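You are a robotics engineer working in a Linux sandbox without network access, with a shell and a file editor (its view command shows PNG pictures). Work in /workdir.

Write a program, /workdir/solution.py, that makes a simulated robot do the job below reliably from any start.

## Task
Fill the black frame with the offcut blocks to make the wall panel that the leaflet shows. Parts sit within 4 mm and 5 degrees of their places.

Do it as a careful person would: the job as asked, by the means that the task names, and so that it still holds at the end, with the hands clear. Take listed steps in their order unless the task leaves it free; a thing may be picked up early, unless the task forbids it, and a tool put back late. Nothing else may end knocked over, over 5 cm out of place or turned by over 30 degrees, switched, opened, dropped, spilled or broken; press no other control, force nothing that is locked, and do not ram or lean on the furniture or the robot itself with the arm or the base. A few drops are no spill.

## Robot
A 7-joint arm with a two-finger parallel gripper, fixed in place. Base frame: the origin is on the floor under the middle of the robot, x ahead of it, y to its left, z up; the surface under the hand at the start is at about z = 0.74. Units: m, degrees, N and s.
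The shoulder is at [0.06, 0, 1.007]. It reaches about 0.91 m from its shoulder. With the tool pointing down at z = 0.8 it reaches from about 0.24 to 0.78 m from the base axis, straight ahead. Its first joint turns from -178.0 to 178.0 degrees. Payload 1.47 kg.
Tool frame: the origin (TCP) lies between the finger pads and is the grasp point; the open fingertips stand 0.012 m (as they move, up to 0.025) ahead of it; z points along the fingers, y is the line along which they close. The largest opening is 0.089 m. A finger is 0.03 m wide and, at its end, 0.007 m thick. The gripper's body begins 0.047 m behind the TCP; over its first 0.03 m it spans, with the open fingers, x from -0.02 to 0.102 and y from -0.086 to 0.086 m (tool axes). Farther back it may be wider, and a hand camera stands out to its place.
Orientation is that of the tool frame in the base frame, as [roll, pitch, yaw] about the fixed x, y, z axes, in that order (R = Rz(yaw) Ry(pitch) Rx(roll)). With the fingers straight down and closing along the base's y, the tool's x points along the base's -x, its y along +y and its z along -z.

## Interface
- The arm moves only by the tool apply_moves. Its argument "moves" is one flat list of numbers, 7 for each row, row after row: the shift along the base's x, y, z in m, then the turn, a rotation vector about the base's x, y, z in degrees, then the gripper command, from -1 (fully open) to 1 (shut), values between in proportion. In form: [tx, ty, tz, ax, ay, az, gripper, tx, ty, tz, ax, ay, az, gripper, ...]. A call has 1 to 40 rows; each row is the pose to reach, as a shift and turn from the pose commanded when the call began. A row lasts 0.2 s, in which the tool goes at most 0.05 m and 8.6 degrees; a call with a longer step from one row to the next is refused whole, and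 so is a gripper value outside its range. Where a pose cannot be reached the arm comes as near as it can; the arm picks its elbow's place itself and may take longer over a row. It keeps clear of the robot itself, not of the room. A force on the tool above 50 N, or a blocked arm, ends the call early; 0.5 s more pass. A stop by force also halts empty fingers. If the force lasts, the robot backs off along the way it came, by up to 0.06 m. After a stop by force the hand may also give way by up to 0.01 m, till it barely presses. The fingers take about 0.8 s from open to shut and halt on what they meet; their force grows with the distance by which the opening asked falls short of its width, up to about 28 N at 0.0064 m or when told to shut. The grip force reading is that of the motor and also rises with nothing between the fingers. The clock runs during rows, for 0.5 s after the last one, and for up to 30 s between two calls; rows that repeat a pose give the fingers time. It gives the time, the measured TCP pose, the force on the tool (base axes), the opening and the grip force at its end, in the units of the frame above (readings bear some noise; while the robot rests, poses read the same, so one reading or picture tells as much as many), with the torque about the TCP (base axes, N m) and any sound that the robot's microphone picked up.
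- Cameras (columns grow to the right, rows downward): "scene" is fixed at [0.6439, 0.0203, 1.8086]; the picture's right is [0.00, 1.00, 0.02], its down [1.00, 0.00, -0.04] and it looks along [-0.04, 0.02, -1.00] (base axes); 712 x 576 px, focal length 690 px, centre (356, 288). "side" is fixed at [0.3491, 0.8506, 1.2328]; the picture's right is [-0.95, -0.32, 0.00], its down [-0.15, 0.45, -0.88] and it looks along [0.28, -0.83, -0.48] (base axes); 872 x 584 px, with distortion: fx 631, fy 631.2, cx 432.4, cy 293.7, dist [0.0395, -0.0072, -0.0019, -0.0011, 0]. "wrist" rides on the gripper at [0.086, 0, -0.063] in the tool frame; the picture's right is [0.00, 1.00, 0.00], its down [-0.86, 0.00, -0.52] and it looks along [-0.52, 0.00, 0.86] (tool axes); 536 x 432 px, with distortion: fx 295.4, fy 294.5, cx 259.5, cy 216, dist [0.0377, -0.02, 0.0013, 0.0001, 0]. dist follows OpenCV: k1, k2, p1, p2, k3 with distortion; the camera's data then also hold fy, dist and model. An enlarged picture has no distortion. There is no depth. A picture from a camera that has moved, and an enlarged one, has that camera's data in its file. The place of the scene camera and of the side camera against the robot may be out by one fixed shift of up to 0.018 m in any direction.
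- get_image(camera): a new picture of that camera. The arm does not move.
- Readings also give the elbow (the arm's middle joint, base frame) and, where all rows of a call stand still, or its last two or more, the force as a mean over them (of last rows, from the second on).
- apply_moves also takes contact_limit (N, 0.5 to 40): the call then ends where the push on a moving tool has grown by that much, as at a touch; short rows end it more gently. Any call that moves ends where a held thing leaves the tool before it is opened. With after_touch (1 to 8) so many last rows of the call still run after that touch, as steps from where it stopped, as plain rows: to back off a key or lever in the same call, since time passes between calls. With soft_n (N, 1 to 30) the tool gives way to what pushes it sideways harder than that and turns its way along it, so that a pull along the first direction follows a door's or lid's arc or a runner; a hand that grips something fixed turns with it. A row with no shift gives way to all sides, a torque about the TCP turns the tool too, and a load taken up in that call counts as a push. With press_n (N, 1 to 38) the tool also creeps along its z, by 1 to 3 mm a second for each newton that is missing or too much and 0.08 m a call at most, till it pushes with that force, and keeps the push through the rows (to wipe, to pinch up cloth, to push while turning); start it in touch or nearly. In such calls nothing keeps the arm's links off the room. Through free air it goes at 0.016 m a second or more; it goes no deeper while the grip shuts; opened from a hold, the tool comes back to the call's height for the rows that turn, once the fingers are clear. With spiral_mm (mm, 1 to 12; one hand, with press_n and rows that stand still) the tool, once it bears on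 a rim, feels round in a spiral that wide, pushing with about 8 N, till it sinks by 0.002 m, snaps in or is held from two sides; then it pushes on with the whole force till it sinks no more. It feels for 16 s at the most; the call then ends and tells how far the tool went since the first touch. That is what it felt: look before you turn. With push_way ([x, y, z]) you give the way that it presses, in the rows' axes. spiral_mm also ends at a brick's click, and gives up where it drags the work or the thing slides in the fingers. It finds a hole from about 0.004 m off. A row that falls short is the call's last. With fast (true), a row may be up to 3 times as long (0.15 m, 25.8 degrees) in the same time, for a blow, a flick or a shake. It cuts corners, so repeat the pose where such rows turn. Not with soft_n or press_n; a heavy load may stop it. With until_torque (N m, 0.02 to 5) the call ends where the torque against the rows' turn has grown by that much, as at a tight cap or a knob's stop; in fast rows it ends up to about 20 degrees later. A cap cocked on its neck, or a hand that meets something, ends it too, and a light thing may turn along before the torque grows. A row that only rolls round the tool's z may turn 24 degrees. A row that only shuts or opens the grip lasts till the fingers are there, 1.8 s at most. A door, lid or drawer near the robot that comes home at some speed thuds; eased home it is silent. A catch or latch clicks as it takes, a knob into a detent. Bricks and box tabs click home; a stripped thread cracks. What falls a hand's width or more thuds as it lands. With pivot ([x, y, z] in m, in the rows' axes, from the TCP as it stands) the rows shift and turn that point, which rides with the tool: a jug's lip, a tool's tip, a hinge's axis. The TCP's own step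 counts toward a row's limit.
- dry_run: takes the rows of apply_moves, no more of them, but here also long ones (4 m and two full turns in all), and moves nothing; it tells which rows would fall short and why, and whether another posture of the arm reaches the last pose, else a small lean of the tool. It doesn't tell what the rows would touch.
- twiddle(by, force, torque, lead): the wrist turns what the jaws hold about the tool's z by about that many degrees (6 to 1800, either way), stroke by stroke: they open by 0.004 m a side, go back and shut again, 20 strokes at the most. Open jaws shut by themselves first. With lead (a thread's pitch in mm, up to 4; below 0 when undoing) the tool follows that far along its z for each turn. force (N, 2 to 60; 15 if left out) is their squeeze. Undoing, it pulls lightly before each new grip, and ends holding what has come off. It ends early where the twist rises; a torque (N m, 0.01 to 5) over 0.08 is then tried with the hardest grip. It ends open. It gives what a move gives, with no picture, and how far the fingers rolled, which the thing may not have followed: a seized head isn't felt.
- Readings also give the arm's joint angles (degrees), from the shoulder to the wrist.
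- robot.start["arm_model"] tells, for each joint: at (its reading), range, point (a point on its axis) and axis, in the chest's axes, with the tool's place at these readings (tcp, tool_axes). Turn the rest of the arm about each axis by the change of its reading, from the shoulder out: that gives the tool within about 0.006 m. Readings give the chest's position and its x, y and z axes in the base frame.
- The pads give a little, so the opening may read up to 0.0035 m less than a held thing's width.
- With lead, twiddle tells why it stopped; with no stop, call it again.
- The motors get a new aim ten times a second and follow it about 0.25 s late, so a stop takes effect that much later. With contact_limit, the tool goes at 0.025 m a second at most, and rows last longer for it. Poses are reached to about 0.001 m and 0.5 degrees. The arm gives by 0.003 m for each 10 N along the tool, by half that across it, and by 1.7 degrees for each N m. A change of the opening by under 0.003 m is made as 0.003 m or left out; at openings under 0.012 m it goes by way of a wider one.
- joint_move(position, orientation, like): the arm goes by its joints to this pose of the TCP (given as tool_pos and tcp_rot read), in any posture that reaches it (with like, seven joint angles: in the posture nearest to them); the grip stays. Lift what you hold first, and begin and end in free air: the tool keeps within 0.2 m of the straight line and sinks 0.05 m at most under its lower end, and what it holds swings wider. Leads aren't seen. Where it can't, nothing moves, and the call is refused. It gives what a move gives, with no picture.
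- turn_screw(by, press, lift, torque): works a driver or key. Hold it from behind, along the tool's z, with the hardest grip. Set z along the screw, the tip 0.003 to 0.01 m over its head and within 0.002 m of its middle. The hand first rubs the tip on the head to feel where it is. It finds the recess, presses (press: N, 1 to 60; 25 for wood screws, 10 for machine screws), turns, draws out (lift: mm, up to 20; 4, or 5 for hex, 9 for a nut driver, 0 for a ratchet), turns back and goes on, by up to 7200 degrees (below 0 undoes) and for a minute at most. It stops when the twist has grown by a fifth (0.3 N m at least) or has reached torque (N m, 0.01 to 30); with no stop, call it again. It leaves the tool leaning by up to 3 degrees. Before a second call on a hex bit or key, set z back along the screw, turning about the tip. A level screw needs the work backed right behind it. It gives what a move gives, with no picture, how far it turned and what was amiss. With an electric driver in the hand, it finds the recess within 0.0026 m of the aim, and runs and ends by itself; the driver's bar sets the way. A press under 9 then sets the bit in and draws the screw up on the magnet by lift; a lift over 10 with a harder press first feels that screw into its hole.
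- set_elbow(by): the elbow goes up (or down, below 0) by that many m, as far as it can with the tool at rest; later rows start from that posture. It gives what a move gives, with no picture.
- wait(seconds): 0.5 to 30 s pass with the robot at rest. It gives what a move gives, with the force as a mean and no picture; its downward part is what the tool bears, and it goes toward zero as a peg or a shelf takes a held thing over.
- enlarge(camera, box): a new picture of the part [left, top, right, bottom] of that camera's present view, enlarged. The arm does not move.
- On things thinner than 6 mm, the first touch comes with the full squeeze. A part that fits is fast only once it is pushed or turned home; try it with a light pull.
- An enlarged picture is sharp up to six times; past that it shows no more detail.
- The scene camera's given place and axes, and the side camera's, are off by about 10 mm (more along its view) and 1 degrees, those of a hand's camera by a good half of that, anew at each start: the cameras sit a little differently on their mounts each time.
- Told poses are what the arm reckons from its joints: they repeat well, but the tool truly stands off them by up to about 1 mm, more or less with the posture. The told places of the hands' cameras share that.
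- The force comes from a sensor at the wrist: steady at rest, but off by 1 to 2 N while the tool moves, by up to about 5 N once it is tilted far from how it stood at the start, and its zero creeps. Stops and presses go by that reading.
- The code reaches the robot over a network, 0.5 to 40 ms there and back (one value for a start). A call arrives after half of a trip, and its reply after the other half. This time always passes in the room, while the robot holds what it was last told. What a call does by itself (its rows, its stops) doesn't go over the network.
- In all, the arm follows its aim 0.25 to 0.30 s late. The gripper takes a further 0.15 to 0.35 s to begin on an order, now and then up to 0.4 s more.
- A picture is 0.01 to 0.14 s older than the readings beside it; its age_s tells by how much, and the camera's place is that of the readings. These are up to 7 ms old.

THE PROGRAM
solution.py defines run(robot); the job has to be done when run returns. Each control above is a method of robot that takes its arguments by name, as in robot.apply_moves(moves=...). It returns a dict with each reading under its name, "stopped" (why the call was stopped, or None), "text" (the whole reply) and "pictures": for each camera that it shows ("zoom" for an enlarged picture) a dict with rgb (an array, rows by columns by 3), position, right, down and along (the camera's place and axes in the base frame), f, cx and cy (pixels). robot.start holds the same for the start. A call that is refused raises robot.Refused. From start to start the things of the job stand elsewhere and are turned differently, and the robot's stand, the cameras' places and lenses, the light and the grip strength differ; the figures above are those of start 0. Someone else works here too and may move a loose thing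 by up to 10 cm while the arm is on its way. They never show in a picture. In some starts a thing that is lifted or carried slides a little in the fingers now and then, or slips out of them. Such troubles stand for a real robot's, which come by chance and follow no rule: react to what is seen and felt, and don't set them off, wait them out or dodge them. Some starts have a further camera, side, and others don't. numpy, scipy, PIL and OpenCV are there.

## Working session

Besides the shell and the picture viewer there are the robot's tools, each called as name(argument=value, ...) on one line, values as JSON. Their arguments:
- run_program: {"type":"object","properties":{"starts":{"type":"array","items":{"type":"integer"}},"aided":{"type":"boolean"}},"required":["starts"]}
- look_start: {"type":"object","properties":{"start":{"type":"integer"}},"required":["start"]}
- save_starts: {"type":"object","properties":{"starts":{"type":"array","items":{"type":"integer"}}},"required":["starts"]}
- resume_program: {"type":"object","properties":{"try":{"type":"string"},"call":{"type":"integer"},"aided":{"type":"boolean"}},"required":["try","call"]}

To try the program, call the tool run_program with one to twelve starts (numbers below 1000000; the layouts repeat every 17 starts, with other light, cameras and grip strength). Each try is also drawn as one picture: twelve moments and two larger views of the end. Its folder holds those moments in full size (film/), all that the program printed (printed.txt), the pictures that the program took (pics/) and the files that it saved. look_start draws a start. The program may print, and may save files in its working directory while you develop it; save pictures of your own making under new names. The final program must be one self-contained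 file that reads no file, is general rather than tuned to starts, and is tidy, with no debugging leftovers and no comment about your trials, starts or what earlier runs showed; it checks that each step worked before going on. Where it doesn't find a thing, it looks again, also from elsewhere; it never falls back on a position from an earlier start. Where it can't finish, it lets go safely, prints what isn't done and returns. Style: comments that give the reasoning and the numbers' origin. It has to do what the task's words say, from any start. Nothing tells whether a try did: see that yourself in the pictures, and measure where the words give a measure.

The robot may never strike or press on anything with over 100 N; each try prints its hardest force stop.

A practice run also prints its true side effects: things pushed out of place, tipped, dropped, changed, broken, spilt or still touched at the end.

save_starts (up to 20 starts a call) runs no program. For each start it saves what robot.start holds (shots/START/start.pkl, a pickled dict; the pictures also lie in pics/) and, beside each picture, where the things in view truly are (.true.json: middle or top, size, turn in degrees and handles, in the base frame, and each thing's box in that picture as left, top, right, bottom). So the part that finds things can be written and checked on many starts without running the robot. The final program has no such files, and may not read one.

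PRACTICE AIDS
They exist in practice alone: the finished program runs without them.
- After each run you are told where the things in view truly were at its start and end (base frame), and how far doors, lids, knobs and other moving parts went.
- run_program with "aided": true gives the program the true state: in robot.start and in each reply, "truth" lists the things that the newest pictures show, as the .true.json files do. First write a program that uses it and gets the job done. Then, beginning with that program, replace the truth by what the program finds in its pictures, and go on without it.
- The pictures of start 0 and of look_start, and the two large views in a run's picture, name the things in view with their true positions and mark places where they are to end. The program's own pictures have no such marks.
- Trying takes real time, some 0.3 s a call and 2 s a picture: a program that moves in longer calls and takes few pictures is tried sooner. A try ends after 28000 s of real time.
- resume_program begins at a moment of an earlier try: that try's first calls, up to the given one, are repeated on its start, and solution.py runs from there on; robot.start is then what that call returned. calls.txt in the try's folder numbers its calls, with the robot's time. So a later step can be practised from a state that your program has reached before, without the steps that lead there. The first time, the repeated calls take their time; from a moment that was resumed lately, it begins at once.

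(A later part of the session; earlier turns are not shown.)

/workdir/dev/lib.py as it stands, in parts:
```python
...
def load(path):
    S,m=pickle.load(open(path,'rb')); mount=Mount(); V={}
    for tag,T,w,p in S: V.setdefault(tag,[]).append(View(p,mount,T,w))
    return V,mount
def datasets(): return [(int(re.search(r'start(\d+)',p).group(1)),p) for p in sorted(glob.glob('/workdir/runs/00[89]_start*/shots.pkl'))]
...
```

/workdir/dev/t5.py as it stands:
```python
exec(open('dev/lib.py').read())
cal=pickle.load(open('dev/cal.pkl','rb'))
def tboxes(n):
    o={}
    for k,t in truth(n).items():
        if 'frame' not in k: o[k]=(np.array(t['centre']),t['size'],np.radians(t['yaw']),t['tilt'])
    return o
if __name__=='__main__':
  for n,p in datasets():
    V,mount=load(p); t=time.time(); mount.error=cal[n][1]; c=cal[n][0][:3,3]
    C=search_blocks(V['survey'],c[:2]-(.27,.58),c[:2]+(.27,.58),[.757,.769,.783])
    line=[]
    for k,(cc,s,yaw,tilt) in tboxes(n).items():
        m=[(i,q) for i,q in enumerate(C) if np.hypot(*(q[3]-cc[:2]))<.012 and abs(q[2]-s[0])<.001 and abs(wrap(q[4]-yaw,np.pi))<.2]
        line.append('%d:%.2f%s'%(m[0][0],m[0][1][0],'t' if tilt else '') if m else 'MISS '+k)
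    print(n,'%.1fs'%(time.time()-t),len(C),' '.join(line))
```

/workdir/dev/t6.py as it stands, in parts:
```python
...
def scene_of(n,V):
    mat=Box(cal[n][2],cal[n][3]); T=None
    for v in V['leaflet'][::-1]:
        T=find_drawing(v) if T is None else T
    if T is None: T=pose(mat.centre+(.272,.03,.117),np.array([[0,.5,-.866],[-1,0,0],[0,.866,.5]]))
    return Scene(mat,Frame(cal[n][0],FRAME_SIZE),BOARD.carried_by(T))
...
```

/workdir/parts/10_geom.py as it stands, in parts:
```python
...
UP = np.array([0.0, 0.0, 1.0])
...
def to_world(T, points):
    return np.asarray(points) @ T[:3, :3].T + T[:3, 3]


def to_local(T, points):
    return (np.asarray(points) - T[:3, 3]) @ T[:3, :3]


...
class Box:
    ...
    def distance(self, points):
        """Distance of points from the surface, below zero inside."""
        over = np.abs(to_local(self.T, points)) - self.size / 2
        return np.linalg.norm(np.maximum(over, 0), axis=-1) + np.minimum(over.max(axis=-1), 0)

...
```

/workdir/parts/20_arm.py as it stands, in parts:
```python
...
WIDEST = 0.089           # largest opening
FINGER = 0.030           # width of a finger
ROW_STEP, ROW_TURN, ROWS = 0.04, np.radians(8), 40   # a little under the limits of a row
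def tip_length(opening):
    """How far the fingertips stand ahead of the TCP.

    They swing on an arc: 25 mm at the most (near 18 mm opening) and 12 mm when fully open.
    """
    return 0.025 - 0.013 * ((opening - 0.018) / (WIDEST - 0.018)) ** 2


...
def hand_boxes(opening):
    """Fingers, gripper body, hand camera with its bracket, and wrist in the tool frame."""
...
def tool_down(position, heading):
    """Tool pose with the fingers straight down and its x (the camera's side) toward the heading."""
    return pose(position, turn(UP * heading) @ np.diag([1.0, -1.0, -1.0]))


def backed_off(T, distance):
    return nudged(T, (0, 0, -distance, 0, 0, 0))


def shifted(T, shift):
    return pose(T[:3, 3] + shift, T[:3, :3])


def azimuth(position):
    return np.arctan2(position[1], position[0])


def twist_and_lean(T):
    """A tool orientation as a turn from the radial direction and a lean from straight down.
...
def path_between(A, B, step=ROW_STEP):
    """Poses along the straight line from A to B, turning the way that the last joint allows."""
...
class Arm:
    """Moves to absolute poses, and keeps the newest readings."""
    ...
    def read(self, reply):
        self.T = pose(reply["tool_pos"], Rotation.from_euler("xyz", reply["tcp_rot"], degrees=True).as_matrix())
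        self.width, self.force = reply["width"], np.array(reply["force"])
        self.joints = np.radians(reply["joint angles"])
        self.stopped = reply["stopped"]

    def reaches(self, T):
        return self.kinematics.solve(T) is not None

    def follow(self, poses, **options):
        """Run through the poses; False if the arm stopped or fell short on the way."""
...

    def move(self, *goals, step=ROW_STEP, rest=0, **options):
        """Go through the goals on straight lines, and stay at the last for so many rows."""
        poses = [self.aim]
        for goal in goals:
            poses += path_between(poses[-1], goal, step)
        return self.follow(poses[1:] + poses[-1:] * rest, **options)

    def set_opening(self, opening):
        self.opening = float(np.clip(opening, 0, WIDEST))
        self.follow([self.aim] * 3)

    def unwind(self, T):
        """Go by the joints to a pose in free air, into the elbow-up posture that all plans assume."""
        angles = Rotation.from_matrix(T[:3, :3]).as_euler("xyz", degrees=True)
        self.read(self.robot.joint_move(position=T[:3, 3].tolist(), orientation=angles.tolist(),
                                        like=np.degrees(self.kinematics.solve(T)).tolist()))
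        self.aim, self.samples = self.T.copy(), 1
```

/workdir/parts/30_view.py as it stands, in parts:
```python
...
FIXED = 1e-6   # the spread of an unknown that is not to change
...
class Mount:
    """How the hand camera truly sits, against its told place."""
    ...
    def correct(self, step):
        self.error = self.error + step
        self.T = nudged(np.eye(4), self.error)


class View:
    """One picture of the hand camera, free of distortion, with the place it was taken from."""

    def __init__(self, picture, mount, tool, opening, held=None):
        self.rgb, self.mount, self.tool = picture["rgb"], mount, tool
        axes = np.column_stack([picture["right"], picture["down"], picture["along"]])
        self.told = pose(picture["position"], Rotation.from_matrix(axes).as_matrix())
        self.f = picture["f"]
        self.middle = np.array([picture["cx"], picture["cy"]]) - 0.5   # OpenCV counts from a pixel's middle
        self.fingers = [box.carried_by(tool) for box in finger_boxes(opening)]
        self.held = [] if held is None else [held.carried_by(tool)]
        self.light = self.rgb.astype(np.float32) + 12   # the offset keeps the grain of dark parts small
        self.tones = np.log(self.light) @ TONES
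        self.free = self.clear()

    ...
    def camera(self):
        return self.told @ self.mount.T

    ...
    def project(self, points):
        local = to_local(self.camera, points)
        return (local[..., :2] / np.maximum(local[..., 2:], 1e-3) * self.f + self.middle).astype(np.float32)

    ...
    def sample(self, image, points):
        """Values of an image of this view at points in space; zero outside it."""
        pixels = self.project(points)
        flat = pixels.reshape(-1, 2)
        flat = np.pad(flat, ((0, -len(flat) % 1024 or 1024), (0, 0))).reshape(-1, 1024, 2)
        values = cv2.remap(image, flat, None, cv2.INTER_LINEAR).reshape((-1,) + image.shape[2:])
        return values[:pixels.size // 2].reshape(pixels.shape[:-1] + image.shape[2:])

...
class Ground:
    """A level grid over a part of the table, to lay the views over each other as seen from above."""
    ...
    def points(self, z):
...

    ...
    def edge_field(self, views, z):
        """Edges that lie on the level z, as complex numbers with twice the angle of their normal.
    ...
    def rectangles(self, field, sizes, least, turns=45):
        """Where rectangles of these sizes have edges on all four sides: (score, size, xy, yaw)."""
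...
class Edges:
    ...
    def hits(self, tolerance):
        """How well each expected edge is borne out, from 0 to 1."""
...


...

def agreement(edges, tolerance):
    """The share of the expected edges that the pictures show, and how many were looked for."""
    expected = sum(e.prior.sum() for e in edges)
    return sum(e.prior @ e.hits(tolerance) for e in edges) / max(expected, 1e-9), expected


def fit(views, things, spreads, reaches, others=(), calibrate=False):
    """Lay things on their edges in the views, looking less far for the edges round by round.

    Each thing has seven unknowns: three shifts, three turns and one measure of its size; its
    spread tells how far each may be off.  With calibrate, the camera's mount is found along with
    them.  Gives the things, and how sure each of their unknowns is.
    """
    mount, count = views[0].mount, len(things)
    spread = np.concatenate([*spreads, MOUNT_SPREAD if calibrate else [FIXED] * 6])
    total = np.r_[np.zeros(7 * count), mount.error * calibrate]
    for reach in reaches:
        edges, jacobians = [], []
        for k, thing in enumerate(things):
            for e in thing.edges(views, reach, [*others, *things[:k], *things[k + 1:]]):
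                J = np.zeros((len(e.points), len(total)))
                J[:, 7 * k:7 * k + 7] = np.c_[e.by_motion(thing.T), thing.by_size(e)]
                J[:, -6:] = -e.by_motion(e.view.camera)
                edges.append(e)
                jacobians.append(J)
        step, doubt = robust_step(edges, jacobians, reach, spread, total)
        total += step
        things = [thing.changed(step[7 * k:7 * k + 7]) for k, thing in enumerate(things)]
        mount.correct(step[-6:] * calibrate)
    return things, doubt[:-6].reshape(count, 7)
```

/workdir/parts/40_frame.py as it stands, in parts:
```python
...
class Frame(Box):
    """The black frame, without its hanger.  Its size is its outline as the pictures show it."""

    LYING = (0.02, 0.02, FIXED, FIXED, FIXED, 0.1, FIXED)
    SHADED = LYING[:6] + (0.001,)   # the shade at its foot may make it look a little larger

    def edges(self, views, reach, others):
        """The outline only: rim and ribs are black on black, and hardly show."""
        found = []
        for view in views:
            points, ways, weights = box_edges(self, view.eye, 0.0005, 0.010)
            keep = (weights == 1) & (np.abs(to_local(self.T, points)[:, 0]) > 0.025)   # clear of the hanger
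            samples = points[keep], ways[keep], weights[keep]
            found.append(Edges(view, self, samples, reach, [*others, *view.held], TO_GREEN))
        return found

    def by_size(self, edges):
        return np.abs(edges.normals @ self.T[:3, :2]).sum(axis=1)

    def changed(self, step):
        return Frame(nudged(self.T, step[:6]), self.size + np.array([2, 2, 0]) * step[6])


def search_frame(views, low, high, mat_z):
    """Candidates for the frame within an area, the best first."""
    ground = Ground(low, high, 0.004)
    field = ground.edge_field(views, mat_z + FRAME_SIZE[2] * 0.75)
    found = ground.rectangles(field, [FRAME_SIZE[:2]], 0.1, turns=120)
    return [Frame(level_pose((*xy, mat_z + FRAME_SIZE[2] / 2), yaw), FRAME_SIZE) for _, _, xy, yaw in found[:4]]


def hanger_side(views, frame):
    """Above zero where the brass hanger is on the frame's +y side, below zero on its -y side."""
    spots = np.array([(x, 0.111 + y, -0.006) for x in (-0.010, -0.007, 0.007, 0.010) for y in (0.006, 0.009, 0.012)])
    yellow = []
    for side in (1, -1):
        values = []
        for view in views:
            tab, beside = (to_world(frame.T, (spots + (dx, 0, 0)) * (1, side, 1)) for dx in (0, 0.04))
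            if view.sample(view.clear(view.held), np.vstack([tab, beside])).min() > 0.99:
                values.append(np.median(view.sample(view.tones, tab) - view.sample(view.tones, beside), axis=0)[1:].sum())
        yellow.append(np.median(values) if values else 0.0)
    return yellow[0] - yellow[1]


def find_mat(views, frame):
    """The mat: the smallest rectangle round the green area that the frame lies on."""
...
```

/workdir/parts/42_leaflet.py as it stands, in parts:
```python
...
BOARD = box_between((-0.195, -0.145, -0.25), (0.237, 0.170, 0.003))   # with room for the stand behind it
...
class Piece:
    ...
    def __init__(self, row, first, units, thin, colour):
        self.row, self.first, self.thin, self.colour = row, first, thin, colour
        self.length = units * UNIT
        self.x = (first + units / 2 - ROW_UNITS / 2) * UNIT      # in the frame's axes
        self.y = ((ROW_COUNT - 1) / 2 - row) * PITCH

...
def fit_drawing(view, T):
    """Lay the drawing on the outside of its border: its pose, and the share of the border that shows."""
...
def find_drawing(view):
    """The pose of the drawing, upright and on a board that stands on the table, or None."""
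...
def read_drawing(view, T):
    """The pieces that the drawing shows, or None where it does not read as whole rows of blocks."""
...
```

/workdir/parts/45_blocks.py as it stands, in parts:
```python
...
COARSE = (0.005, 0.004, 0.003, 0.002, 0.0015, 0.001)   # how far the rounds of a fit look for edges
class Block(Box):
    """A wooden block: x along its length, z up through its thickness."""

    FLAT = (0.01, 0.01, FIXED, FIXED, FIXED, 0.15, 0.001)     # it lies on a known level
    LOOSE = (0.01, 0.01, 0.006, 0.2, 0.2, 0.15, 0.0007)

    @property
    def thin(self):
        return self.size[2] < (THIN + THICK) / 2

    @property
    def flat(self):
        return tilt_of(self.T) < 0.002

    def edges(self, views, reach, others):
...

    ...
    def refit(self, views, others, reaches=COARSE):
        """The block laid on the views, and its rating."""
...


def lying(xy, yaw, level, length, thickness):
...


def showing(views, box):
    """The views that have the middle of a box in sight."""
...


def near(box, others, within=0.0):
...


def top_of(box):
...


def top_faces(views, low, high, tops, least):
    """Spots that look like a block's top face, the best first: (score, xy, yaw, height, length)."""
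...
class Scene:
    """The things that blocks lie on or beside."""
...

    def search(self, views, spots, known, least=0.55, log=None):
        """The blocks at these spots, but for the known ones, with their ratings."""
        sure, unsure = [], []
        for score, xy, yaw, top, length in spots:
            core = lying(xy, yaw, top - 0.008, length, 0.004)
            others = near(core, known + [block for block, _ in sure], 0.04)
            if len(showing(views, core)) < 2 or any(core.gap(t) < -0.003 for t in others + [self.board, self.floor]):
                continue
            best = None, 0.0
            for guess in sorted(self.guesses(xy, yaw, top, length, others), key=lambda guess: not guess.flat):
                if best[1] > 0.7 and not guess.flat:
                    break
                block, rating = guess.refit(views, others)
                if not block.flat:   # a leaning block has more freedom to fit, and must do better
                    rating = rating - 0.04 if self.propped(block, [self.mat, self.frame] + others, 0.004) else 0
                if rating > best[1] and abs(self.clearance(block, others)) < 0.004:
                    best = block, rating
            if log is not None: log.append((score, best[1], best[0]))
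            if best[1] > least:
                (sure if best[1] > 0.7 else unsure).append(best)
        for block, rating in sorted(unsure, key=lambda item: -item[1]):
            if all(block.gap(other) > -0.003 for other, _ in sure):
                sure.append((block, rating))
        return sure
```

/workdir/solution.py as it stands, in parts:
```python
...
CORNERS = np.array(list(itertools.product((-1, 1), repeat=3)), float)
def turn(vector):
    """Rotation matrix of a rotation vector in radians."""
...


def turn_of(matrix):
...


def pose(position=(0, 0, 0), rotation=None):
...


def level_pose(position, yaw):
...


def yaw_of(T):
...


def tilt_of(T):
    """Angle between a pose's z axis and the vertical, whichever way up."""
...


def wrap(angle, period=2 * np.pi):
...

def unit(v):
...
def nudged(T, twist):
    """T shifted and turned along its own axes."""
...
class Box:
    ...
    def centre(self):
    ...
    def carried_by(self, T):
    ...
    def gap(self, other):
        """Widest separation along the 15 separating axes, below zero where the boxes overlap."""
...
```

```bash
cd /workdir
cat >> parts/45_blocks.py <<'E'

    def colour(self, views, block, blocks):
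        """The tones of a block's top face against those of the nearest bare mat, which shares its light."""
        grid = np.array(list(itertools.product(np.linspace(-0.4, 0.4, 7), np.linspace(-0.35, 0.35, 5), [0.5])))
        face = to_world(block.T, grid * block.size)
        bare = Ground(block.centre - 0.2, block.centre + 0.2, 0.008).points(TABLE + MAT).reshape(-1, 3)
        bare = bare[self.mat.distance(bare - UP * MAT / 2 + 0) < 0]
        bare = bare[np.all(np.abs(to_local(self.mat.T, bare)[:, :2]) < self.mat.size[:2] / 2 - 0.008, axis=1)]
        things = near(block, blocks, 0.2) + [self.frame]
        bare = bare[np.min([thing.distance(bare) for thing in things], axis=0) > 0.014]
        bare = bare[np.argsort(block.distance(bare))[:60]]
        found = []
        for view in showing(views, block):
            top, mat = (points[view.sample(view.free, points) > 0.99] for points in (face, bare))
            if len(top) > 10 and len(mat) > 10:
                found.append(np.median(view.sample(view.tones, top), axis=0) - np.median(view.sample(view.tones, mat), axis=0))
        return np.median(found, axis=0) if found else None
E
cat > dev/t10.py <<'E'
exec(open('dev/t6.py').read().split("if __name__=='__main__':\n  out")[0])
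BB=pickle.load(open('dev/blocks.pkl','rb')); C={}; L={}
names='oak walnut grey red red maple walnut cherry grey cherry maple walnut maple red grey maple cherry oak walnut'.split()
for n,p in datasets():
    V,mount=load(p); mount.correct(BB[n][1]); S=scene_of(n,V); B=[Block(*b) for b in BB[n][0]]
    for k,(cc,s,yaw,tilt) in tboxes(n).items():
        b=min(B,key=lambda b:np.linalg.norm(b.centre-cc))
        if np.linalg.norm(b.centre-cc)<.005: C.setdefault(k.split()[2],[]).append(S.colour(V['survey'],b,B))
    for v in V['leaflet']:
        T=find_drawing(v)
        if T is not None:
            v.free[:]=1; v.sample0=v.sample; v.sample=lambda im,p,v=v: v.sample0(im,p) if im.ndim==3 else np.ones(1)
            P=read_drawing(v,T); print(n,P and ' '.join('%s%d'%('n' if p.thin else 'K',p.length*1000) for p in P))
            if P and len(P)==19:
                m=np.mean([p.colour for p in P],0)
                for k,p in zip(names,P): L.setdefault(k,[]).append(p.colour-m)
m=np.mean([np.mean(C[k],0) for k in names],0)
for k in C: c=np.array(C[k])-m; print('%-7s'%k,c.mean(0).round(2),c.std(0).round(2),c.min(0).round(2),c.max(0).round(2),'leaflet',np.mean(L[k],0).round(2),np.std(L[k],0).round(2))
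E
python3 dev/t10.py
```

```text
10 K96 K48 K72 K72 K48 K120 K72 K48 K120 K72 K96 K96 K48 K96 K48 K72 K96 K48 K72
11 n96 n48 n72 n72 K48 K120 K72 K48 n120 n72 n96 K96 K48 K96 K48 K72 K96 K48 K72
11 K96 K48 K72 K72 K48 K120 K72 K48 K120 K72 K96 K96 K48 K96 K48 K72 K96 K48 K72
13 n96 n48 n72 n72 n48 n120 n72 n48 n120 n72 n96 n96 n48 n96 n48 n72 n96 n48 n72
3 K96 K48 K72 K72 K48 K120 K72 K48 K120 K72 K96 K96 K48 K96 K48 K72 K96 K48 K72
4 K96 K48 K72 K72 K48 K120 K72 K48 K120 K72 K96 K96 K48 K96 K48 K72 K96 K48 K72
7 K96 K48 K72 K72 K48 K120 K72 K48 K120 K72 K96 K96 K48 K96 K48 K72 K96 K48 K72
oak     [ 0.02 -0.08  0.11] [0.01 0.01 0.01] [ 0.   -0.09  0.09] [ 0.04 -0.06  0.13] leaflet [ 0.05 -0.1   0.11] [0.03 0.01 0.01]
walnut  [-0.13 -0.06 -0.06] [0.05 0.03 0.04] [-0.22 -0.12 -0.13] [-0.02  0.    0.  ] leaflet [-0.18 -0.04 -0.05] [0.02 0.   0.01]
grey    [ 0.04 -0.22 -0.25] [0.03 0.01 0.01] [-0.03 -0.24 -0.26] [ 0.08 -0.18 -0.21] leaflet [ 0.07 -0.25 -0.29] [0.02 0.   0.01]
red     [-0.13  0.45  0.18] [0.05 0.07 0.06] [-0.23  0.29  0.06] [0.   0.56 0.27] leaflet [-0.16  0.54  0.23] [0.02 0.01 0.01]
maple   [ 0.19 -0.19 -0.14] [0.05 0.02 0.05] [ 0.09 -0.23 -0.27] [ 0.31 -0.15 -0.07] leaflet [ 0.23 -0.22 -0.16] [0.01 0.   0.01]
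cherry  [-0.01  0.15  0.26] [0.04 0.04 0.05] [-0.07  0.01  0.11] [0.06 0.19 0.32] leaflet [0.   0.13 0.27] [0.01 0.01 0.01]
```

```bash
cd /workdir; python3 - <<'E'
s=open('parts/30_view.py').read()
s=s.replace('''        axes = np.column_stack([picture["right"], picture["down"], picture["along"]])
        self.told = pose(picture["position"], Rotation.from_matrix(axes).as_matrix())
        self.f = picture["f"]
''','''        self.told, self.f = camera_pose(picture), picture["f"]
''')
s=s.replace('''class View:
''','''def camera_pose(picture):
    axes = np.column_stack([picture["right"], picture["down"], picture["along"]])
    return pose(picture["position"], Rotation.from_matrix(axes).as_matrix())


class Camera:
    """The hand camera.  The fixed cameras are too far off, and too badly placed, for this work."""

    def __init__(self, robot, arm):
        picture = robot.start["pictures"]["wrist"]
        self.robot, self.arm, self.mount = robot, arm, Mount()
        self.size = np.array(picture["rgb"].shape[1::-1])
        self.on_tool = np.linalg.inv(arm.T) @ camera_pose(picture)

    def take(self, held=None, low=0, high=np.inf):
        """A view, or its part between two corners.  Enlarged pictures come free of distortion."""
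        box = [int(x) for corner in (low, high) for x in np.clip(corner, 0, self.size)]
        picture = self.robot.enlarge(camera="wrist", box=box)["pictures"]["zoom"]
        return View(picture, self.mount, self.arm.T, self.arm.width, held)

    def aimed(self, eye, target):
        """The tool pose that looks from the eye at the target, which then stands clear above the fingers."""
        along = unit(np.subtract(target, eye))
        right = unit(np.cross(UP, along))
        axes = np.column_stack([right, np.cross(along, right), along]) @ turn((-np.radians(6), 0, 0))
        return pose(eye, axes) @ np.linalg.inv(self.on_tool)


class View:
''')
open('parts/30_view.py','w').write(s)

s=open('parts/20_arm.py').read()
s=s.replace('''    def move(self, *goals, step=ROW_STEP, rest=0, **options):
        """Go through the goals on straight lines, and stay at the last for so many rows."""
        poses = [self.aim]
        for goal in goals:
            poses += path_between(poses[-1], goal, step)
        return self.follow(poses[1:] + poses[-1:] * rest, **options)
''','''    def move(self, goal, step=ROW_STEP):
        """Go to the goal on a straight line, and come to rest there."""
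        return self.follow(path_between(self.aim, goal, step) + [goal])

    def feel(self, goal, limit=4.0, slow=0.0):
        """Go toward the goal till the tool meets something (then False), the last stretch at half pace."""
        way = goal[:3, 3] - self.aim[:3, 3]
        slowing = shifted(goal, -unit(way) * min(slow, np.linalg.norm(way)))
        poses = path_between(self.aim, slowing, 0.005) + (path_between(slowing, goal, 0.002) if slow else [])
        return self.follow(poses, contact_limit=limit)
''')
open('parts/20_arm.py','w').write(s)

s=open('parts/40_frame.py').read()
a=s.index('def search_frame'); b=s.index('def hanger_side')
s=s[:a]+'''def search_frame(views, low, high, others=()):
    """The frame within an area, either way round, or None."""
    ground = Ground(low, high, 0.004)
    field = ground.edge_field(views, TABLE + MAT + FRAME_SIZE[2] * 0.75)
    best, least = None, 0.25
    for _, _, xy, yaw in ground.rectangles(field, [FRAME_SIZE[:2]], 0.1, turns=120)[:6]:
        frame = Frame(level_pose((*xy, TABLE + MAT + FRAME_SIZE[2] / 2), yaw), FRAME_SIZE)
        (frame,), _ = fit(views, [frame], [Frame.LYING], (0.010, 0.007, 0.005, 0.003), others)
        share = agreement(frame.edges(views, 0.006, others), 0.004)   # lenient: the mount may be unknown yet
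        if share > least:
            best, least = frame, share
    return best


'''+s[b:]
open('parts/40_frame.py','w').write(s)
s=open('parts/30_view.py').read()
a=s.index('def agreement'); b=s.index('def fit(')
s=s[:a]+'''def agreement(edges, tolerance):
    """The share of the expected edges that the pictures show; low as well where few are in sight."""
    return sum(e.prior @ e.hits(tolerance) for e in edges) / max(sum(e.prior.sum() for e in edges), 10)


'''+s[b:]
open('parts/30_view.py','w').write(s)

s=open('parts/45_blocks.py').read()
s=s.replace("    def search(self, views, spots, known, least=0.55, log=None):\n        \"\"\"The blocks at these spots, but for the known ones, with their ratings.\"\"\"","    def search(self, views, spots, known, wanted):\n        \"\"\"The blocks at these spots, but for the known ones; it stops once it is sure of all that are wanted.\"\"\"")
s=s.replace("for score, xy, yaw, top, length in spots:\n            core","for _, xy, yaw, top, length in spots:\n            if len(sure) >= wanted:\n                break\n            core")
s=s.replace("            if log is not None: log.append((score, best[1], best[0]))\n","").replace("if best[1] > least:","if best[1] > 0.55:")
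s=s.replace("        return sure\n","        return [block for block, _ in sure]\n")
s=s.replace("        bare = bare[self.mat.distance(bare - UP * MAT / 2 + 0) < 0]\n","")
s=s.replace('''    LOOSE = (0.01, 0.01, 0.006, 0.2, 0.2, 0.15, 0.0007)
''','''    LOOSE = (0.01, 0.01, 0.006, 0.2, 0.2, 0.15, 0.0007)
    HELD = (0.005, 0.0015, 0.002, 0.003, 0.08, 0.01, FIXED)   # the pads square it up, but it may slide
''')
open('parts/45_blocks.py','w').write(s)
s=open('parts/42_leaflet.py').read()
s=s.replace('''        self.length = units * UNIT
''','''        self.length, self.block = units * UNIT, None
''')
open('parts/42_leaflet.py','w').write(s)
E
cat > parts/50_grasp.py <<'E'


# ------------------------------------------------------------------ grasps

PLAY = 0.007      # of each open finger; the gaps between the laid-out blocks are some 30 mm
HOVER = 0.055     # the hand looks at a block from this far back before it goes down

# Height of the fingertips over a block's underside.  Once the block sits in its channel, they must
# clear the rim, and for a thick block the thin rows beside it.
THIN_HOLD, THICK_HOLD = DEPTH + 0.0015, THIN + 0.0035


class Grasp:
    """A way to hold a block.  Only a plain one, square across its middle, suits the frame."""

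    def __init__(self, block, quarter, pitch=0.0, roll=0.0, along=0.0):
        self.width = block.size[1 - quarter % 2]
        self.opening = self.width + 2 * PLAY
        self.plain = not (quarter % 2 or pitch or roll or along)
        self.cost = 0.3 * (quarter % 2) + abs(pitch) + 4 * abs(roll) + 12 * abs(along)
        if self.plain:
            height = THIN_HOLD if block.thin else THICK_HOLD
        else:   # deeper, as far as the lowest corner of a leaning finger allows
            height = max(block.size[2] - 0.02, 0.004) + FINGER / 2 * abs(np.sin(pitch))
        tips = level_pose((0, 0, height - block.size[2] / 2), quarter * np.pi / 2) @ tool_down((along, 0, 0), 0)
        tips = tips @ pose(rotation=turn((0, pitch, 0)) @ turn((roll, 0, 0)))
        self.on_block = backed_off(tips, tip_length(self.width))


def grasps(block):
    """Ways to hold a block, the plainest first.  Leaning the hand adds reach, or gets it past things."""
    found = []
    for quarter in range(4):
        if block.size[1 - quarter % 2] + 2 * PLAY < WIDEST:
            spare = block.size[quarter % 2] / 2 - 0.02
            alongs = (0, -spare / 2, spare / 2, -spare, spare) if spare > 0.01 else (0,)
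            found += [Grasp(block, quarter, pitch, roll, along) for along in alongs
                      for pitch in np.radians(np.arange(-50, 51, 10)) for roll in np.radians((0, -7, 7, -14, 14))]
    return sorted(found, key=lambda grasp: grasp.cost)


def is_clear(boxes, things, margin):
    return all(box.gap(thing) > margin for box in boxes for thing in near(box, things, margin))
E
cat > parts/60_job.py <<'E'


# ------------------------------------------------------------------ the job

class Trouble(Exception):
    """Something is not as it was last seen, or a step did not work."""


class Job:
    def __init__(self, robot):
        self.arm = Arm(robot)
        self.camera = Camera(robot, self.arm)
        self.scene = None
        self.pieces, self.strays = [], []   # strays are blocks that the leaflet has no place for
        self.held = None                    # the block in the hand, in the tool's axes
        self.tint = None                    # colours of the blocks less those of the leaflet

    def blocks(self, but=None):
        return [piece.block for piece in self.pieces if piece.block and piece is not but] + self.strays

    # ---- moving

    def hand(self, T, opening):
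        return [box.carried_by(T) for box in hand_boxes(opening) + ([self.held] if self.held else [])]

    def can_pass(self, T):
        """Whether the arm reaches a pose in free air, with the hand clear of the leaflet."""
        boards = [self.scene.board] if self.scene else []
        return is_clear(self.hand(T, max(self.arm.opening, self.arm.width)), boards, 0.008) and self.arm.reaches(T)

    def can_work(self, T, opening, others, margin=0.0008):
        """Whether the hand fits at a pose down among the things."""
        scene, boxes = self.scene, [box.carried_by(T) for box in hand_boxes(opening)]
        return (is_clear(boxes, [scene.table, scene.mat, scene.frame] + others, margin)
                and is_clear(boxes, [scene.board], 0.008) and self.arm.reaches(T))

    def raised(self, T):
        """The pose, lifted where need be till the hand and its load pass 15 mm over everything.

        No higher than that, so that a block that slips out does not fall far.
        """
        safe = max([TABLE + MAT + THICK] + [top_of(block) for block in self.blocks()]) + 0.015
        boxes = self.hand(T, min(self.arm.opening, self.arm.width))
        return shifted(T, UP * max(0.0, safe - min(box.corners()[:, 2].min() for box in boxes)))

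    def travel(self, goal):
        """Lift the hand clear and take it to a pose over the things, round the leaflet if need be."""
        start, goal = self.raised(self.arm.aim), self.raised(goal)
        middle = (start[:3, 3] + goal[:3, 3]) / 2
        twists = [twist_and_lean(T)[0] for T in (start, goal)]
        routes = [[goal]]
        for radius, twist in itertools.product((0.55, 0.45, 0.35), (np.mean(twists), *twists)):
            place = np.r_[unit(middle[:2]) * radius, middle[2]]
            routes.append([tool_down(place, azimuth(place) + twist), goal])
        for route in routes:
            path = [self.raised(T) for A, B in zip([start] + route, route) for T in path_between(A, B, 0.03)]
            if all(self.can_pass(T) for T in path[1::2]):
                break
        else:
            raise Trouble("there is no free way for the hand")
        if not self.arm.follow(path_between(self.arm.aim, start, 0.015) + path + [goal]):
            raise Trouble(f"the arm stopped on its way ({self.arm.stopped})")

    def within_reach(self, T):
        """A pose for looking, drawn in toward the middle of the arm's reach till it can be taken."""
        for _ in range(30):
            if self.can_pass(T):
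                break
            T = shifted(T, 0.02 * unit(np.array([0.45, 0, T[2, 3]]) - T[:3, 3]))
        return T

    def look_from(self, T):
        self.travel(self.within_reach(T))
        return self.camera.take(self.held)

    def straighten_up(self):
        """Bring the elbow back up where it has wandered; that swings the hand, so do it high up."""
        if abs(self.arm.joints[2]) > np.radians(35):
            place = np.r_[unit(self.arm.T[:2, 3]) * 0.45, 1.05]
            self.travel(tool_down(place, azimuth(place) + twist_and_lean(self.arm.aim)[0]))
            self.arm.unwind(self.arm.aim)

    # ---- looking

    def look_round(self):
        """Find the frame, the mat and the leaflet, and read the leaflet."""
        self.arm.unwind(tool_down((0.45, 0, 1.1), np.pi / 2))
        views = []
        for x, z in ((0.55, 1.17), (0.45, 1.2), (0.65, 1.12)):
            views += [self.look_from(tool_down((x, side * y, z), side * np.pi / 2))
                      for side, y in ((1, -0.1), (1, 0.2), (-1, 0.1), (-1, -0.2))]
            frame = search_frame(views, (0.2, -0.6), (1.0, 0.6))
            if frame:
                break
        else:
            raise Trouble("the frame is not to be seen")
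        mat = find_mat(views, frame)
        self.scene = Scene(mat, frame, BOARD.carried_by(self.read_leaflet(mat)))

    def read_leaflet(self, mat):
        """The leaflet stands behind the mat.  Look at it from either side, and farther round if need be."""
        for shift, side in itertools.product((0, 0.2, -0.2, 0.4, -0.4), (-1, 1)):
            target = mat.centre + (0.27, shift, 0.12)
            self.straighten_up()
            view = self.look_from(self.camera.aimed(target + (-0.36, side * 0.22, 0.36), target))
            T = find_drawing(view)
            if T is not None:
                outline = view.project(to_world(T, CORNERS * (0.25, 0.16, 0) + (0.02, 0, 0)))
                close = self.camera.take(None, outline.min(axis=0), outline.max(axis=0))
                self.pieces = read_drawing(close, fit_drawing(close, T)[0])
                if self.pieces:
                    return T
        self.pieces = []
        raise Trouble("the leaflet cannot be read")

    def along_mat(self, x, y, z, heading):
        """A tool pose over the mat: y runs along its length, and the heading counts from its depth."""
        mat = self.scene.mat
        T = level_pose(mat.centre, wrap(yaw_of(mat.T), np.pi / 2))
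        return T @ tool_down((x, y, z), heading)

    def sweep(self, variant=0):
        """Views of the whole mat, out and back with the camera turned, so that it sees all from two sides."""
        self.straighten_up()
        self.arm.set_opening(WIDEST)
        half, views = self.scene.mat.size.max() / 2, []
        shift, height = ((0.0, 0.28), (0.05, 0.22), (-0.05, 0.25))[variant % 3]
        for side, x in ((-1, 0.07), (1, -0.04)):
            for y in np.linspace(half - 0.03, 0.10 - half, 7):
                views.append(self.look_from(self.along_mat(x + shift, side * y, height, side * np.pi / 2)))
        return views

    def calibrate(self, views):
        """Find how the camera truly sits, from the frame and the plainest blocks seen from many places."""
        scene = self.scene
        views = views + [self.look_from(self.along_mat(x, y, 0.12, np.radians(heading))) for x, y, heading in
                         ((-0.02, -0.17, 90), (0.03, -0.2, 0), (0.03, 0.2, 0), (-0.02, 0.17, -90))]
        (frame,), _ = fit(views, [scene.frame], [Frame.LYING], (0.012, 0.008) + COARSE, calibrate=True)
        blocks = []
        for _, xy, yaw, top, length in top_faces(views[:-4], *self.area(), TABLE + MAT + np.array([THIN, THICK]), 0.7):
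            block = lying(xy, yaw, TABLE + MAT, length, top - TABLE - MAT)
            if block.gap(scene.mat) < 0.001 and is_clear([block], blocks + [frame, scene.board], 0):
                blocks.append(block)
        things, _ = fit(views, [frame] + blocks, [Frame.SHADED] + [Block.FLAT] * len(blocks), COARSE, calibrate=True)
        frame, side = things[0], hanger_side(views, things[0])
        if abs(side) < 0.2:
            raise Trouble("the frame's hanger is not to be seen")
        scene.frame = frame if side > 0 else Frame(nudged(frame.T, (0, 0, 0, 0, 0, np.pi)), frame.size)
        scene.mat = find_mat(views[:-4], frame)

    def area(self):
        """The mat and the strip of table round it."""
        corners = self.scene.mat.corners()
        return corners.min(axis=0) - 0.13, corners.max(axis=0) + 0.13

    def move_frame(self, frame):
        """Take a new place of the frame, and of the blocks that lie in it."""
        change = frame.T @ np.linalg.inv(self.scene.frame.T)
        for piece in self.pieces:
            if self.is_done(piece):
                piece.block = piece.block.carried_by(change)
        self.scene.frame = frame

    def refind_frame(self, views):
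        old, loose = self.scene.frame, [p.block for p in self.pieces if p.block and not self.is_done(p)]
        frame = search_frame(views, old.centre - 0.33, old.centre + 0.33, loose + [self.scene.board])
        if frame is None:
            raise Trouble("the frame is not to be seen")
        yaw = yaw_of(old.T) + wrap(yaw_of(frame.T) - yaw_of(old.T), np.pi)
        self.move_frame(Frame(level_pose(frame.centre, yaw), old.size))
        self.move_frame(fit(views, [self.scene.frame], [Frame.LYING], COARSE[2:], self.blocks())[0][0])

    def take_stock(self, views):
        """Check the known blocks against the views, search for the rest, and give each piece its block."""
        scene, known, blocks = self.scene, self.blocks(), []
        for old in known:
            block, rating = old.refit(views, [other for other in known if other is not old], COARSE[2:])
            if rating > (0.45 if block.gap(scene.frame) < 0 else 0.6):   # in the frame, neighbours hide its sides
                blocks.append(block)
        tops = TABLE + THIN + 0.013 * np.arange(6 if known else 3)   # a dropped block may lie on others
        if len(blocks) < len(self.pieces):
            blocks += scene.search(views, top_faces(views, *self.area(), tops, 0.18), blocks, len(self.pieces) - len(blocks))
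        colours = np.array([scene.colour(views, block, blocks) for block in blocks]).reshape(-1, 3)
        printed = np.array([piece.colour for piece in self.pieces])
        tint = np.nanmean(colours, axis=0) - printed.mean(axis=0) if self.tint is None else self.tint
        cost = np.nan_to_num(np.linalg.norm(colours - tint - printed[:, None], axis=2), nan=1.0).clip(0, 0.3)
        cost += [[abs(block.size[0] - piece.length) > 0.005 or block.thin != piece.thin for block in blocks]
                 for piece in self.pieces]
        pairs = [(i, j) for i, j in zip(*optimize.linear_sum_assignment(cost)) if cost[i, j] < 0.3]
        for i, piece in enumerate(self.pieces):
            piece.block = next((blocks[j] for k, j in pairs if k == i), None)
        self.strays = [block for j, block in enumerate(blocks) if all(j != k for _, k in pairs)]
        if len(pairs) == len(self.pieces) and self.tint is None:
            self.tint = np.mean([colours[j] - printed[i] for i, j in pairs], axis=0)

    def is_done(self, piece):
        """Whether its block lies in its place.  One that is 2.5 mm to the side would ride on a rib."""
        if piece.block is None or not piece.block.flat:
            return False
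        T = np.linalg.inv(self.scene.frame.T) @ piece.block.T
        return (abs(T[0, 3] - piece.x) < 0.0035 and abs(T[1, 3] - piece.y) < 0.0025
                and abs(wrap(yaw_of(T), np.pi)) < np.radians(4) and abs(piece.block.gap(self.scene.floor)) < 0.001)

    # ---- picking up

    def choose_grasp(self, block, others, heading=0.0, plain=False):
        """The plainest grasp that is free; of the two ways round, the one that turns the hand less."""
        def turning(grasp):
            return grasp.cost + 0.01 * abs(twist_and_lean(block.T @ grasp.on_block)[0] - heading)

        for grasp in sorted([Grasp(block, 0), Grasp(block, 2)] if plain else grasps(block), key=turning):
            T = block.T @ grasp.on_block
            if (self.can_work(T, grasp.opening, others) and self.can_work(T, grasp.width, others)
                    and self.can_work(backed_off(T, HOVER / 2), grasp.opening, others)
                    and self.can_pass(self.raised(backed_off(T, HOVER))) and self.can_pass(shifted(T, UP * 0.06))):
                return grasp
        return None

    def pick(self, piece, heading):
        """Take the piece's block from where it lies; gives the grasp."""
        arm, others = self.arm, self.blocks(but=piece)
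        grasp = self.choose_grasp(piece.block, others, heading)
        if grasp is None:
            raise Trouble(f"there is no way to take hold of {piece}")
        arm.opening = grasp.opening
        self.travel(backed_off(piece.block.T @ grasp.on_block, HOVER))
        block, rating = piece.block.refit([self.camera.take()], others)
        note("look", rating, block, piece.block)
        if rating < 0.5:
            piece.block = None
            raise Trouble(f"{piece} is no longer where it was")
        piece.block, T = block, block.T @ grasp.on_block
        arm.move(backed_off(T, (arm.T[2, 3] - T[2, 3]) / -T[2, 2]))
        if not arm.feel(T):
            raise Trouble(f"the fingers met something on the way down to {piece}")
        arm.set_opening(grasp.width - 0.012)   # well short of its width, for the full force
        if not -0.005 < arm.width - grasp.width < 0.002:
            raise Trouble(f"the fingers did not close on {piece}")
        self.held, piece.block = block.carried_by(np.linalg.inv(arm.T)), None
        self.held.T[1, 3] = 0   # the pads have centred it
        note("held", arm.width, grasp.cost, self.held)
        return grasp

    # ---- setting down

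    def see_held(self, view, grasp):
        """Measure how the block sits in the fingers."""
        if self.arm.width < grasp.width - 0.006:
            raise Trouble("a block slipped from the fingers")
        view.held, spread = [], Block.HELD if grasp.plain else Block.LOOSE
        (block,), _ = fit([view], [self.held.carried_by(view.tool)], [spread], (0.007,) + COARSE)
        rating, view.held = block.rating([view], []), [block]
        note("in hand", rating, block.carried_by(np.linalg.inv(view.tool)), self.held)
        if rating > 0.45:
            self.held = block.carried_by(np.linalg.inv(view.tool))
        return rating > 0.45

    def tool_for(self, T):
        """The tool pose that puts the held block at T, with the camera toward T's x if it holds it plainly."""
        flip = level_pose((0, 0, 0), 0 if self.held.T[0, 0] > 0 else np.pi)
        return T @ flip @ np.linalg.inv(self.held.T)

    def height_over(self, level):
        return self.held.carried_by(self.arm.T).corners()[:, 2].min() - level

    def release(self, grasp):
        """Let go and lift the fingers clear; gives the block as it was left."""
        block = self.held.carried_by(self.arm.T)
        self.arm.set_opening(grasp.width + 0.010)
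        self.held = None
        self.arm.move(self.raised(backed_off(self.arm.aim, HOVER)), 0.015)
        return block

    def free_place(self, grasp):
        """The nearest pose on the mat where the held block can be set down, and then taken plainly."""
        scene, others, here = self.scene, self.blocks(), self.arm.T
        spots = Ground(*self.area(), 0.015).points(TABLE + MAT + 0.01).reshape(-1, 3)
        room = np.min([thing.distance(spots) for thing in others + [scene.frame]], axis=0)
        spots = spots[(room > WIDTH / 2 + 0.012) & (scene.mat.distance(spots - UP * 0.01) < 0.001)]
        along = yaw_of(scene.mat.T) + np.arange(8) * np.pi / 4
        for spot, yaw in sorted(itertools.product(spots, along), key=lambda way: math.dist(way[0], here[:3, 3])
                                + 0.03 * abs(wrap(way[1] - yaw_of(here)))):
            block = lying(spot[:2], yaw, TABLE + MAT, *self.held.size[::2])
            on_mat = np.all(np.abs(to_local(scene.mat.T, block.corners())[:, :2]) < scene.mat.size[:2] / 2 - 0.005)
            if on_mat and is_clear([block], others + [scene.frame], 0.012):
                T = self.tool_for(block.T)
                if (self.can_work(T, grasp.opening, others) and self.can_pass(self.raised(backed_off(T, HOVER)))
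                        and self.can_pass(self.raised(T)) and self.choose_grasp(block, others, plain=True)):
                    return block.T
        raise Trouble("there is no free place on the mat")

    def set_aside(self, piece, grasp):
        """Lay the held block flat on a free part of the mat."""
        self.travel(self.arm.aim)
        self.see_held(self.camera.take(self.held), grasp)
        place = self.free_place(grasp)
        self.travel(self.tool_for(place))
        self.see_held(self.camera.take(self.held), grasp)
        self.travel(self.tool_for(place))
        self.arm.feel(shifted(self.tool_for(place), -UP * 0.006), slow=0.016)
        note("aside", self.height_over(TABLE + MAT))
        if self.height_over(TABLE + MAT) > 0.008:
            raise Trouble("something lies where the block was to be set down")
        block = self.release(grasp)
        piece.block = lying(block.centre[:2], yaw_of(block.T), TABLE + MAT, *block.size[::2])

    def row_start(self, row):
        """The end (-1 or 1 along the frame's x) from which a row is filled.

        The camera must be on that side, to see the joint, and the last joint allows only some headings.
        """
        frame = self.scene.frame.T
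        places = [frame @ pose((x, (ROW_COUNT // 2 - row) * PITCH, 0.03)) for x in (-0.12, 0.12)]

        def strain(end):
            heading = yaw_of(frame) + (np.pi if end < 0 else 0)
            return max(abs(twist_and_lean(tool_down(T[:3, 3], heading))[0]) for T in places)

        begun = [np.sign(piece.x) for piece in self.pieces if piece.row == row and self.is_done(piece)
                 and abs(piece.x) + piece.length / 2 > ROW_UNITS * UNIT / 2 - 0.001]
        return begun[0] if len(begun) == 1 else min((-1, 1), key=strain)

    def beside(self, piece, side):
        """The piece next to this one toward an end of the row, or None at the rim."""
        joint = piece.x + side * piece.length / 2
        return next((other for other in self.pieces if other.row == piece.row
                     and abs(other.x - side * other.length / 2 - joint) < 0.001), None)

    def limit(self, piece, side):
        """How far toward an end of the row the piece's middle can go (along the frame's x), or None."""
        other = self.beside(piece, side)
        if other is None:
            return side * (INSIDE[0] - piece.length) / 2
        if self.is_done(other):
            return to_local(self.scene.frame.T, other.block.centre)[0] - side * (other.length + piece.length) / 2
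        return None

    def seat(self, piece, end):
        """Where the block goes down into its channel, and how far it is then pushed toward the row's start.

        A row has 2 mm to spare.  Each block goes down clear of the last and is pushed up to it,
        so that all the spare room is left for the row's last block.
        """
        back, front = self.limit(piece, end), self.limit(piece, -end)
        if back is None:
            x, push = piece.x, 0.0
        elif front is None:
            x, push = back - end * 0.0025, 0.0031
        else:
            x, push = (back + front) / 2, 0.0
        z = top_of(self.scene.floor) + self.held.size[2] / 2 - self.scene.frame.centre[2]
        return self.scene.frame.T @ level_pose((x, piece.y, z), np.pi if end < 0 else 0), push

    def see_frame(self, view, piece):
        """Measure the frame and the piece's neighbours in a view from close over its place."""
        near_by = [p for p in (self.beside(piece, -1), self.beside(piece, 1)) if p and self.is_done(p)]
        (frame,), doubt = fit([view], [self.scene.frame], [Frame.NUDGED], COARSE[1:], self.blocks())
        share = agreement(frame.edges([view], 0.0015, self.blocks()), 0.0008)
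        note("frame", share, doubt[0][[0, 1, 5]] * 1000, frame, self.scene.frame)
        if share < 0.4 or doubt[0, 1] > 0.0008 or (doubt[0, 0] > 0.0008 and not near_by):
            raise Trouble("the frame is no longer where it was")
        self.move_frame(frame)
        for other in near_by:
            block, rating = other.block.refit([view], self.blocks(but=other), COARSE[2:])
            note("neighbour", rating, block, other.block)
            other.block = block
            if rating < 0.4 or not self.is_done(other):
                raise Trouble(f"{other} is no longer in its place")

    def place(self, piece, grasp, end):
        """Set the held block into its place; False where it sits too badly in the fingers for that."""
        arm = self.arm
        self.travel(self.tool_for(self.seat(piece, end)[0]))
        for _ in range(5):
            view = self.camera.take(self.held)
            seen = self.see_held(view, grasp)
            self.see_frame(view, piece)
            seat, push = self.seat(piece, end)
            T = self.tool_for(seat)
            if not seen or not self.can_work(T, grasp.width + 0.010, self.blocks(), margin=-0.002):
                return False
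            above = shifted(T, UP * (arm.aim[2, 3] - T[2, 3]))
            far_off = math.dist(above[:3, 3], arm.T[:3, 3]) > 0.005 or np.trace(above[:3, :3].T @ arm.T[:3, :3]) < 2.997
            self.travel(above)
            if far_off:
                continue
            floor, down = top_of(self.scene.floor), shifted(T, -UP * 0.003)
            arm.feel(down, slow=0.013)
            note("down", self.height_over(floor) * 1000, arm.force, to_local(seat, self.held.carried_by(arm.T).centre) * 1000)
            if 0.0022 < self.height_over(floor) < DEPTH - 0.0005:   # on a bevel: a firmer push lets it slide in
                arm.feel(down, limit=8.0, slow=0.013)
                note("again", self.height_over(floor) * 1000, arm.force)
            if arm.width > grasp.width - 0.006 and self.height_over(floor) < 0.0022:
                if push:
                    arm.move(shifted(arm.aim, seat[:3, 0] * push + UP * 0.0008), 0.0016)
                    note("pushed", arm.force, to_local(seat, self.held.carried_by(arm.T).centre) * 1000)
                block = self.release(grasp)
                self.check_placed(piece, lying(block.centre[:2], yaw_of(block.T), floor, *block.size[::2]))
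                return True
            self.travel(above)
        raise Trouble(f"{piece} does not go into its place")

    def check_placed(self, piece, block):
        view, others = self.camera.take(), self.blocks()
        piece.block = block
        self.see_frame(view, piece)
        piece.block, rating = block.refit([view], self.blocks(but=piece), COARSE[2:])
        note("placed", rating, (to_local(self.scene.frame.T, piece.block.centre)[:2] - (piece.x, piece.y)) * 1000,
             np.degrees(wrap(yaw_of(piece.block.T) - yaw_of(self.scene.frame.T), np.pi)))
        if rating < 0.45 or not self.is_done(piece):
            raise Trouble(f"{piece} did not stay in its place")

    # ---- the whole

    def next_piece(self):
        """Thin rows first, as the leaflet says, each from its start; gives the piece and that end."""
        left = [piece for piece in self.pieces if not self.is_done(piece)]
        if not left:
            return None, 0
        row = min(left, key=lambda piece: (not piece.thin, piece.row)).row
        end = self.row_start(row)
        return max((piece for piece in left if piece.row == row), key=lambda piece: piece.x * end), end

    def lay(self, piece, end):
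        note("lay", str(piece), end)
        self.straighten_up()
        if piece.block is None:
            raise Trouble(f"{piece} is not to be seen")
        frame = self.scene.frame
        heading = wrap(yaw_of(frame.T) + (np.pi if end < 0 else 0) - azimuth(frame.centre))
        grasp = self.pick(piece, heading)
        if not (grasp.plain and self.place(piece, grasp, end)):
            self.set_aside(piece, grasp)

    def build(self):
        self.look_round()
        views = self.sweep()
        self.calibrate(views)
        self.take_stock(views)
        note("stock", self)
        for _ in range(60):
            piece, end = self.next_piece()
            if piece is None:
                break
            self.lay(piece, end)


def run(robot):
    job = Job(robot)
    job.build()
E
python3 - <<'E'
s=open('/workdir/parts/40_frame.py').read()
s=s.replace('''    SHADED =''','''    NUDGED = (0.003, 0.003, FIXED, FIXED, FIXED, 0.01, FIXED)   # since it was last seen
    SHADED =''')
open('/workdir/parts/40_frame.py','w').write(s)
s=open('/workdir/parts/45_blocks.py').read()
s=s.replace("if found else None","if found else np.full(3, np.nan)")
open('/workdir/parts/45_blocks.py','w').write(s)
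E
cat > dev/tail.py <<'E'


# ---- dev only
import pickle, time, traceback
np.set_printoptions(precision=2, suppress=True, linewidth=170)
_S = {"views": [], "t0": time.time(), "calls": 0, "job": None, "sim": 0}
def _fmt(x):
    if isinstance(x, (float, np.floating)): return "%.3f" % x if abs(x) < 0.1 else "%.2f" % x
    return str(x)
def note(tag, *a):
    a = list(a)
    if len(a) >= 2 and isinstance(a[-1], Box) and isinstance(a[-2], Box):
        D = np.linalg.inv(a[-1].T) @ a[-2].T
        a[-2:] = ["d", D[:3, 3] * 1000, np.degrees(turn_of(D[:3, :3])), "t%.1f" % (a[-2].size[2] * 1000)]
    elif a and isinstance(a[-1], Box):
        a[-1:] = [a[-1].centre * 1000]
    if tag == "stock":
        j = a[0]
        a = ["mount", j.camera.mount.error * 1000, "frame", j.scene.frame.centre * 1000, np.degrees(yaw_of(j.scene.frame.T)), j.scene.frame.size * 1000,
             "missing", [str(p) for p in j.pieces if not p.block], "strays", [(b.centre * 1000).round().tolist() + [b.size[0]] for b in j.strays],
             "leaning", [(round(p.length * 1000), round(np.degrees(tilt_of(p.block.T)))) for p in j.pieces if p.block and not p.block.flat],
             "".join("n" if p.thin else "K" for p in j.pieces)]
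    _S["log"].write("%5.0f %5.0f v%-3d %s %s\n" % (time.time() - _S["t0"], _S["sim"], len(_S["views"]) - 1, tag, " ".join(_fmt(x) for x in a))); _S["log"].flush()
_take, _read, _init, _run, _tinit = Camera.take, Arm.read, Job.__init__, run, Trouble.__init__
def _take2(self, *a, **k):
    v = _take(self, *a, **k); j = _S["job"]
    state = None if j.scene is None else dict(frame=(j.scene.frame.T, j.scene.frame.size), mat=(j.scene.mat.T, j.scene.mat.size), board=j.scene.board.T,
        blocks=[p.block and (p.block.T.copy(), p.block.size) for p in j.pieces], held=j.held and (j.held.T.copy(), j.held.size))
    _S["views"].append(dict(png=cv2.imencode(".png", v.rgb)[1], told=v.told, f=v.f, middle=v.middle, tool=v.tool, width=self.arm.width, mount=self.mount.error.copy(), state=state))
    return v
def _read2(self, reply):
    _read(self, reply); _S["sim"] = reply["time"]
    if self.stopped and "contact" not in str(self.stopped): note("STOP", self.stopped, np.degrees(self.joints).round())
def _init2(self, robot): _S["job"] = self; _init(self, robot)
def _tinit2(self, *a): _tinit(self, *a); note("TROUBLE", *a)
Camera.take, Arm.read, Job.__init__, Trouble.__init__ = _take2, _read2, _init2, _tinit2
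def run(robot):
    _S.update(views=[], t0=time.time(), log=open("log.txt", "w"))
    try:
        _run(robot)
    except Exception:
        note("CRASH", traceback.format_exc()); print(traceback.format_exc()[-600:])
    j = _S["job"]
    note("end", sum(j.is_done(p) for p in j.pieces))
    pickle.dump(dict(views=_S["views"], mount=j.camera.mount.error, pieces=[(p.row, p.first, round(p.length / UNIT), p.thin, p.colour) for p in j.pieces]), open("views.pkl", "wb"))
E
cat > build.sh <<'E'
#!/bin/sh
# dev build (with logging) by default; "final" strips the note() calls
cd /workdir
if [ "$1" = final ]; then python3 dev/strip.py; else cat parts/*.py dev/tail.py > solution.py; fi
python3 -c "import ast;ast.parse(open('/workdir/solution.py').read())"
E
chmod +x build.sh; ./build.sh; wc -l solution.py; df -h /workdir | tail -1
```

```text
1459 solution.py
/dev/vda        252G  1.8G   80G   3% /
```

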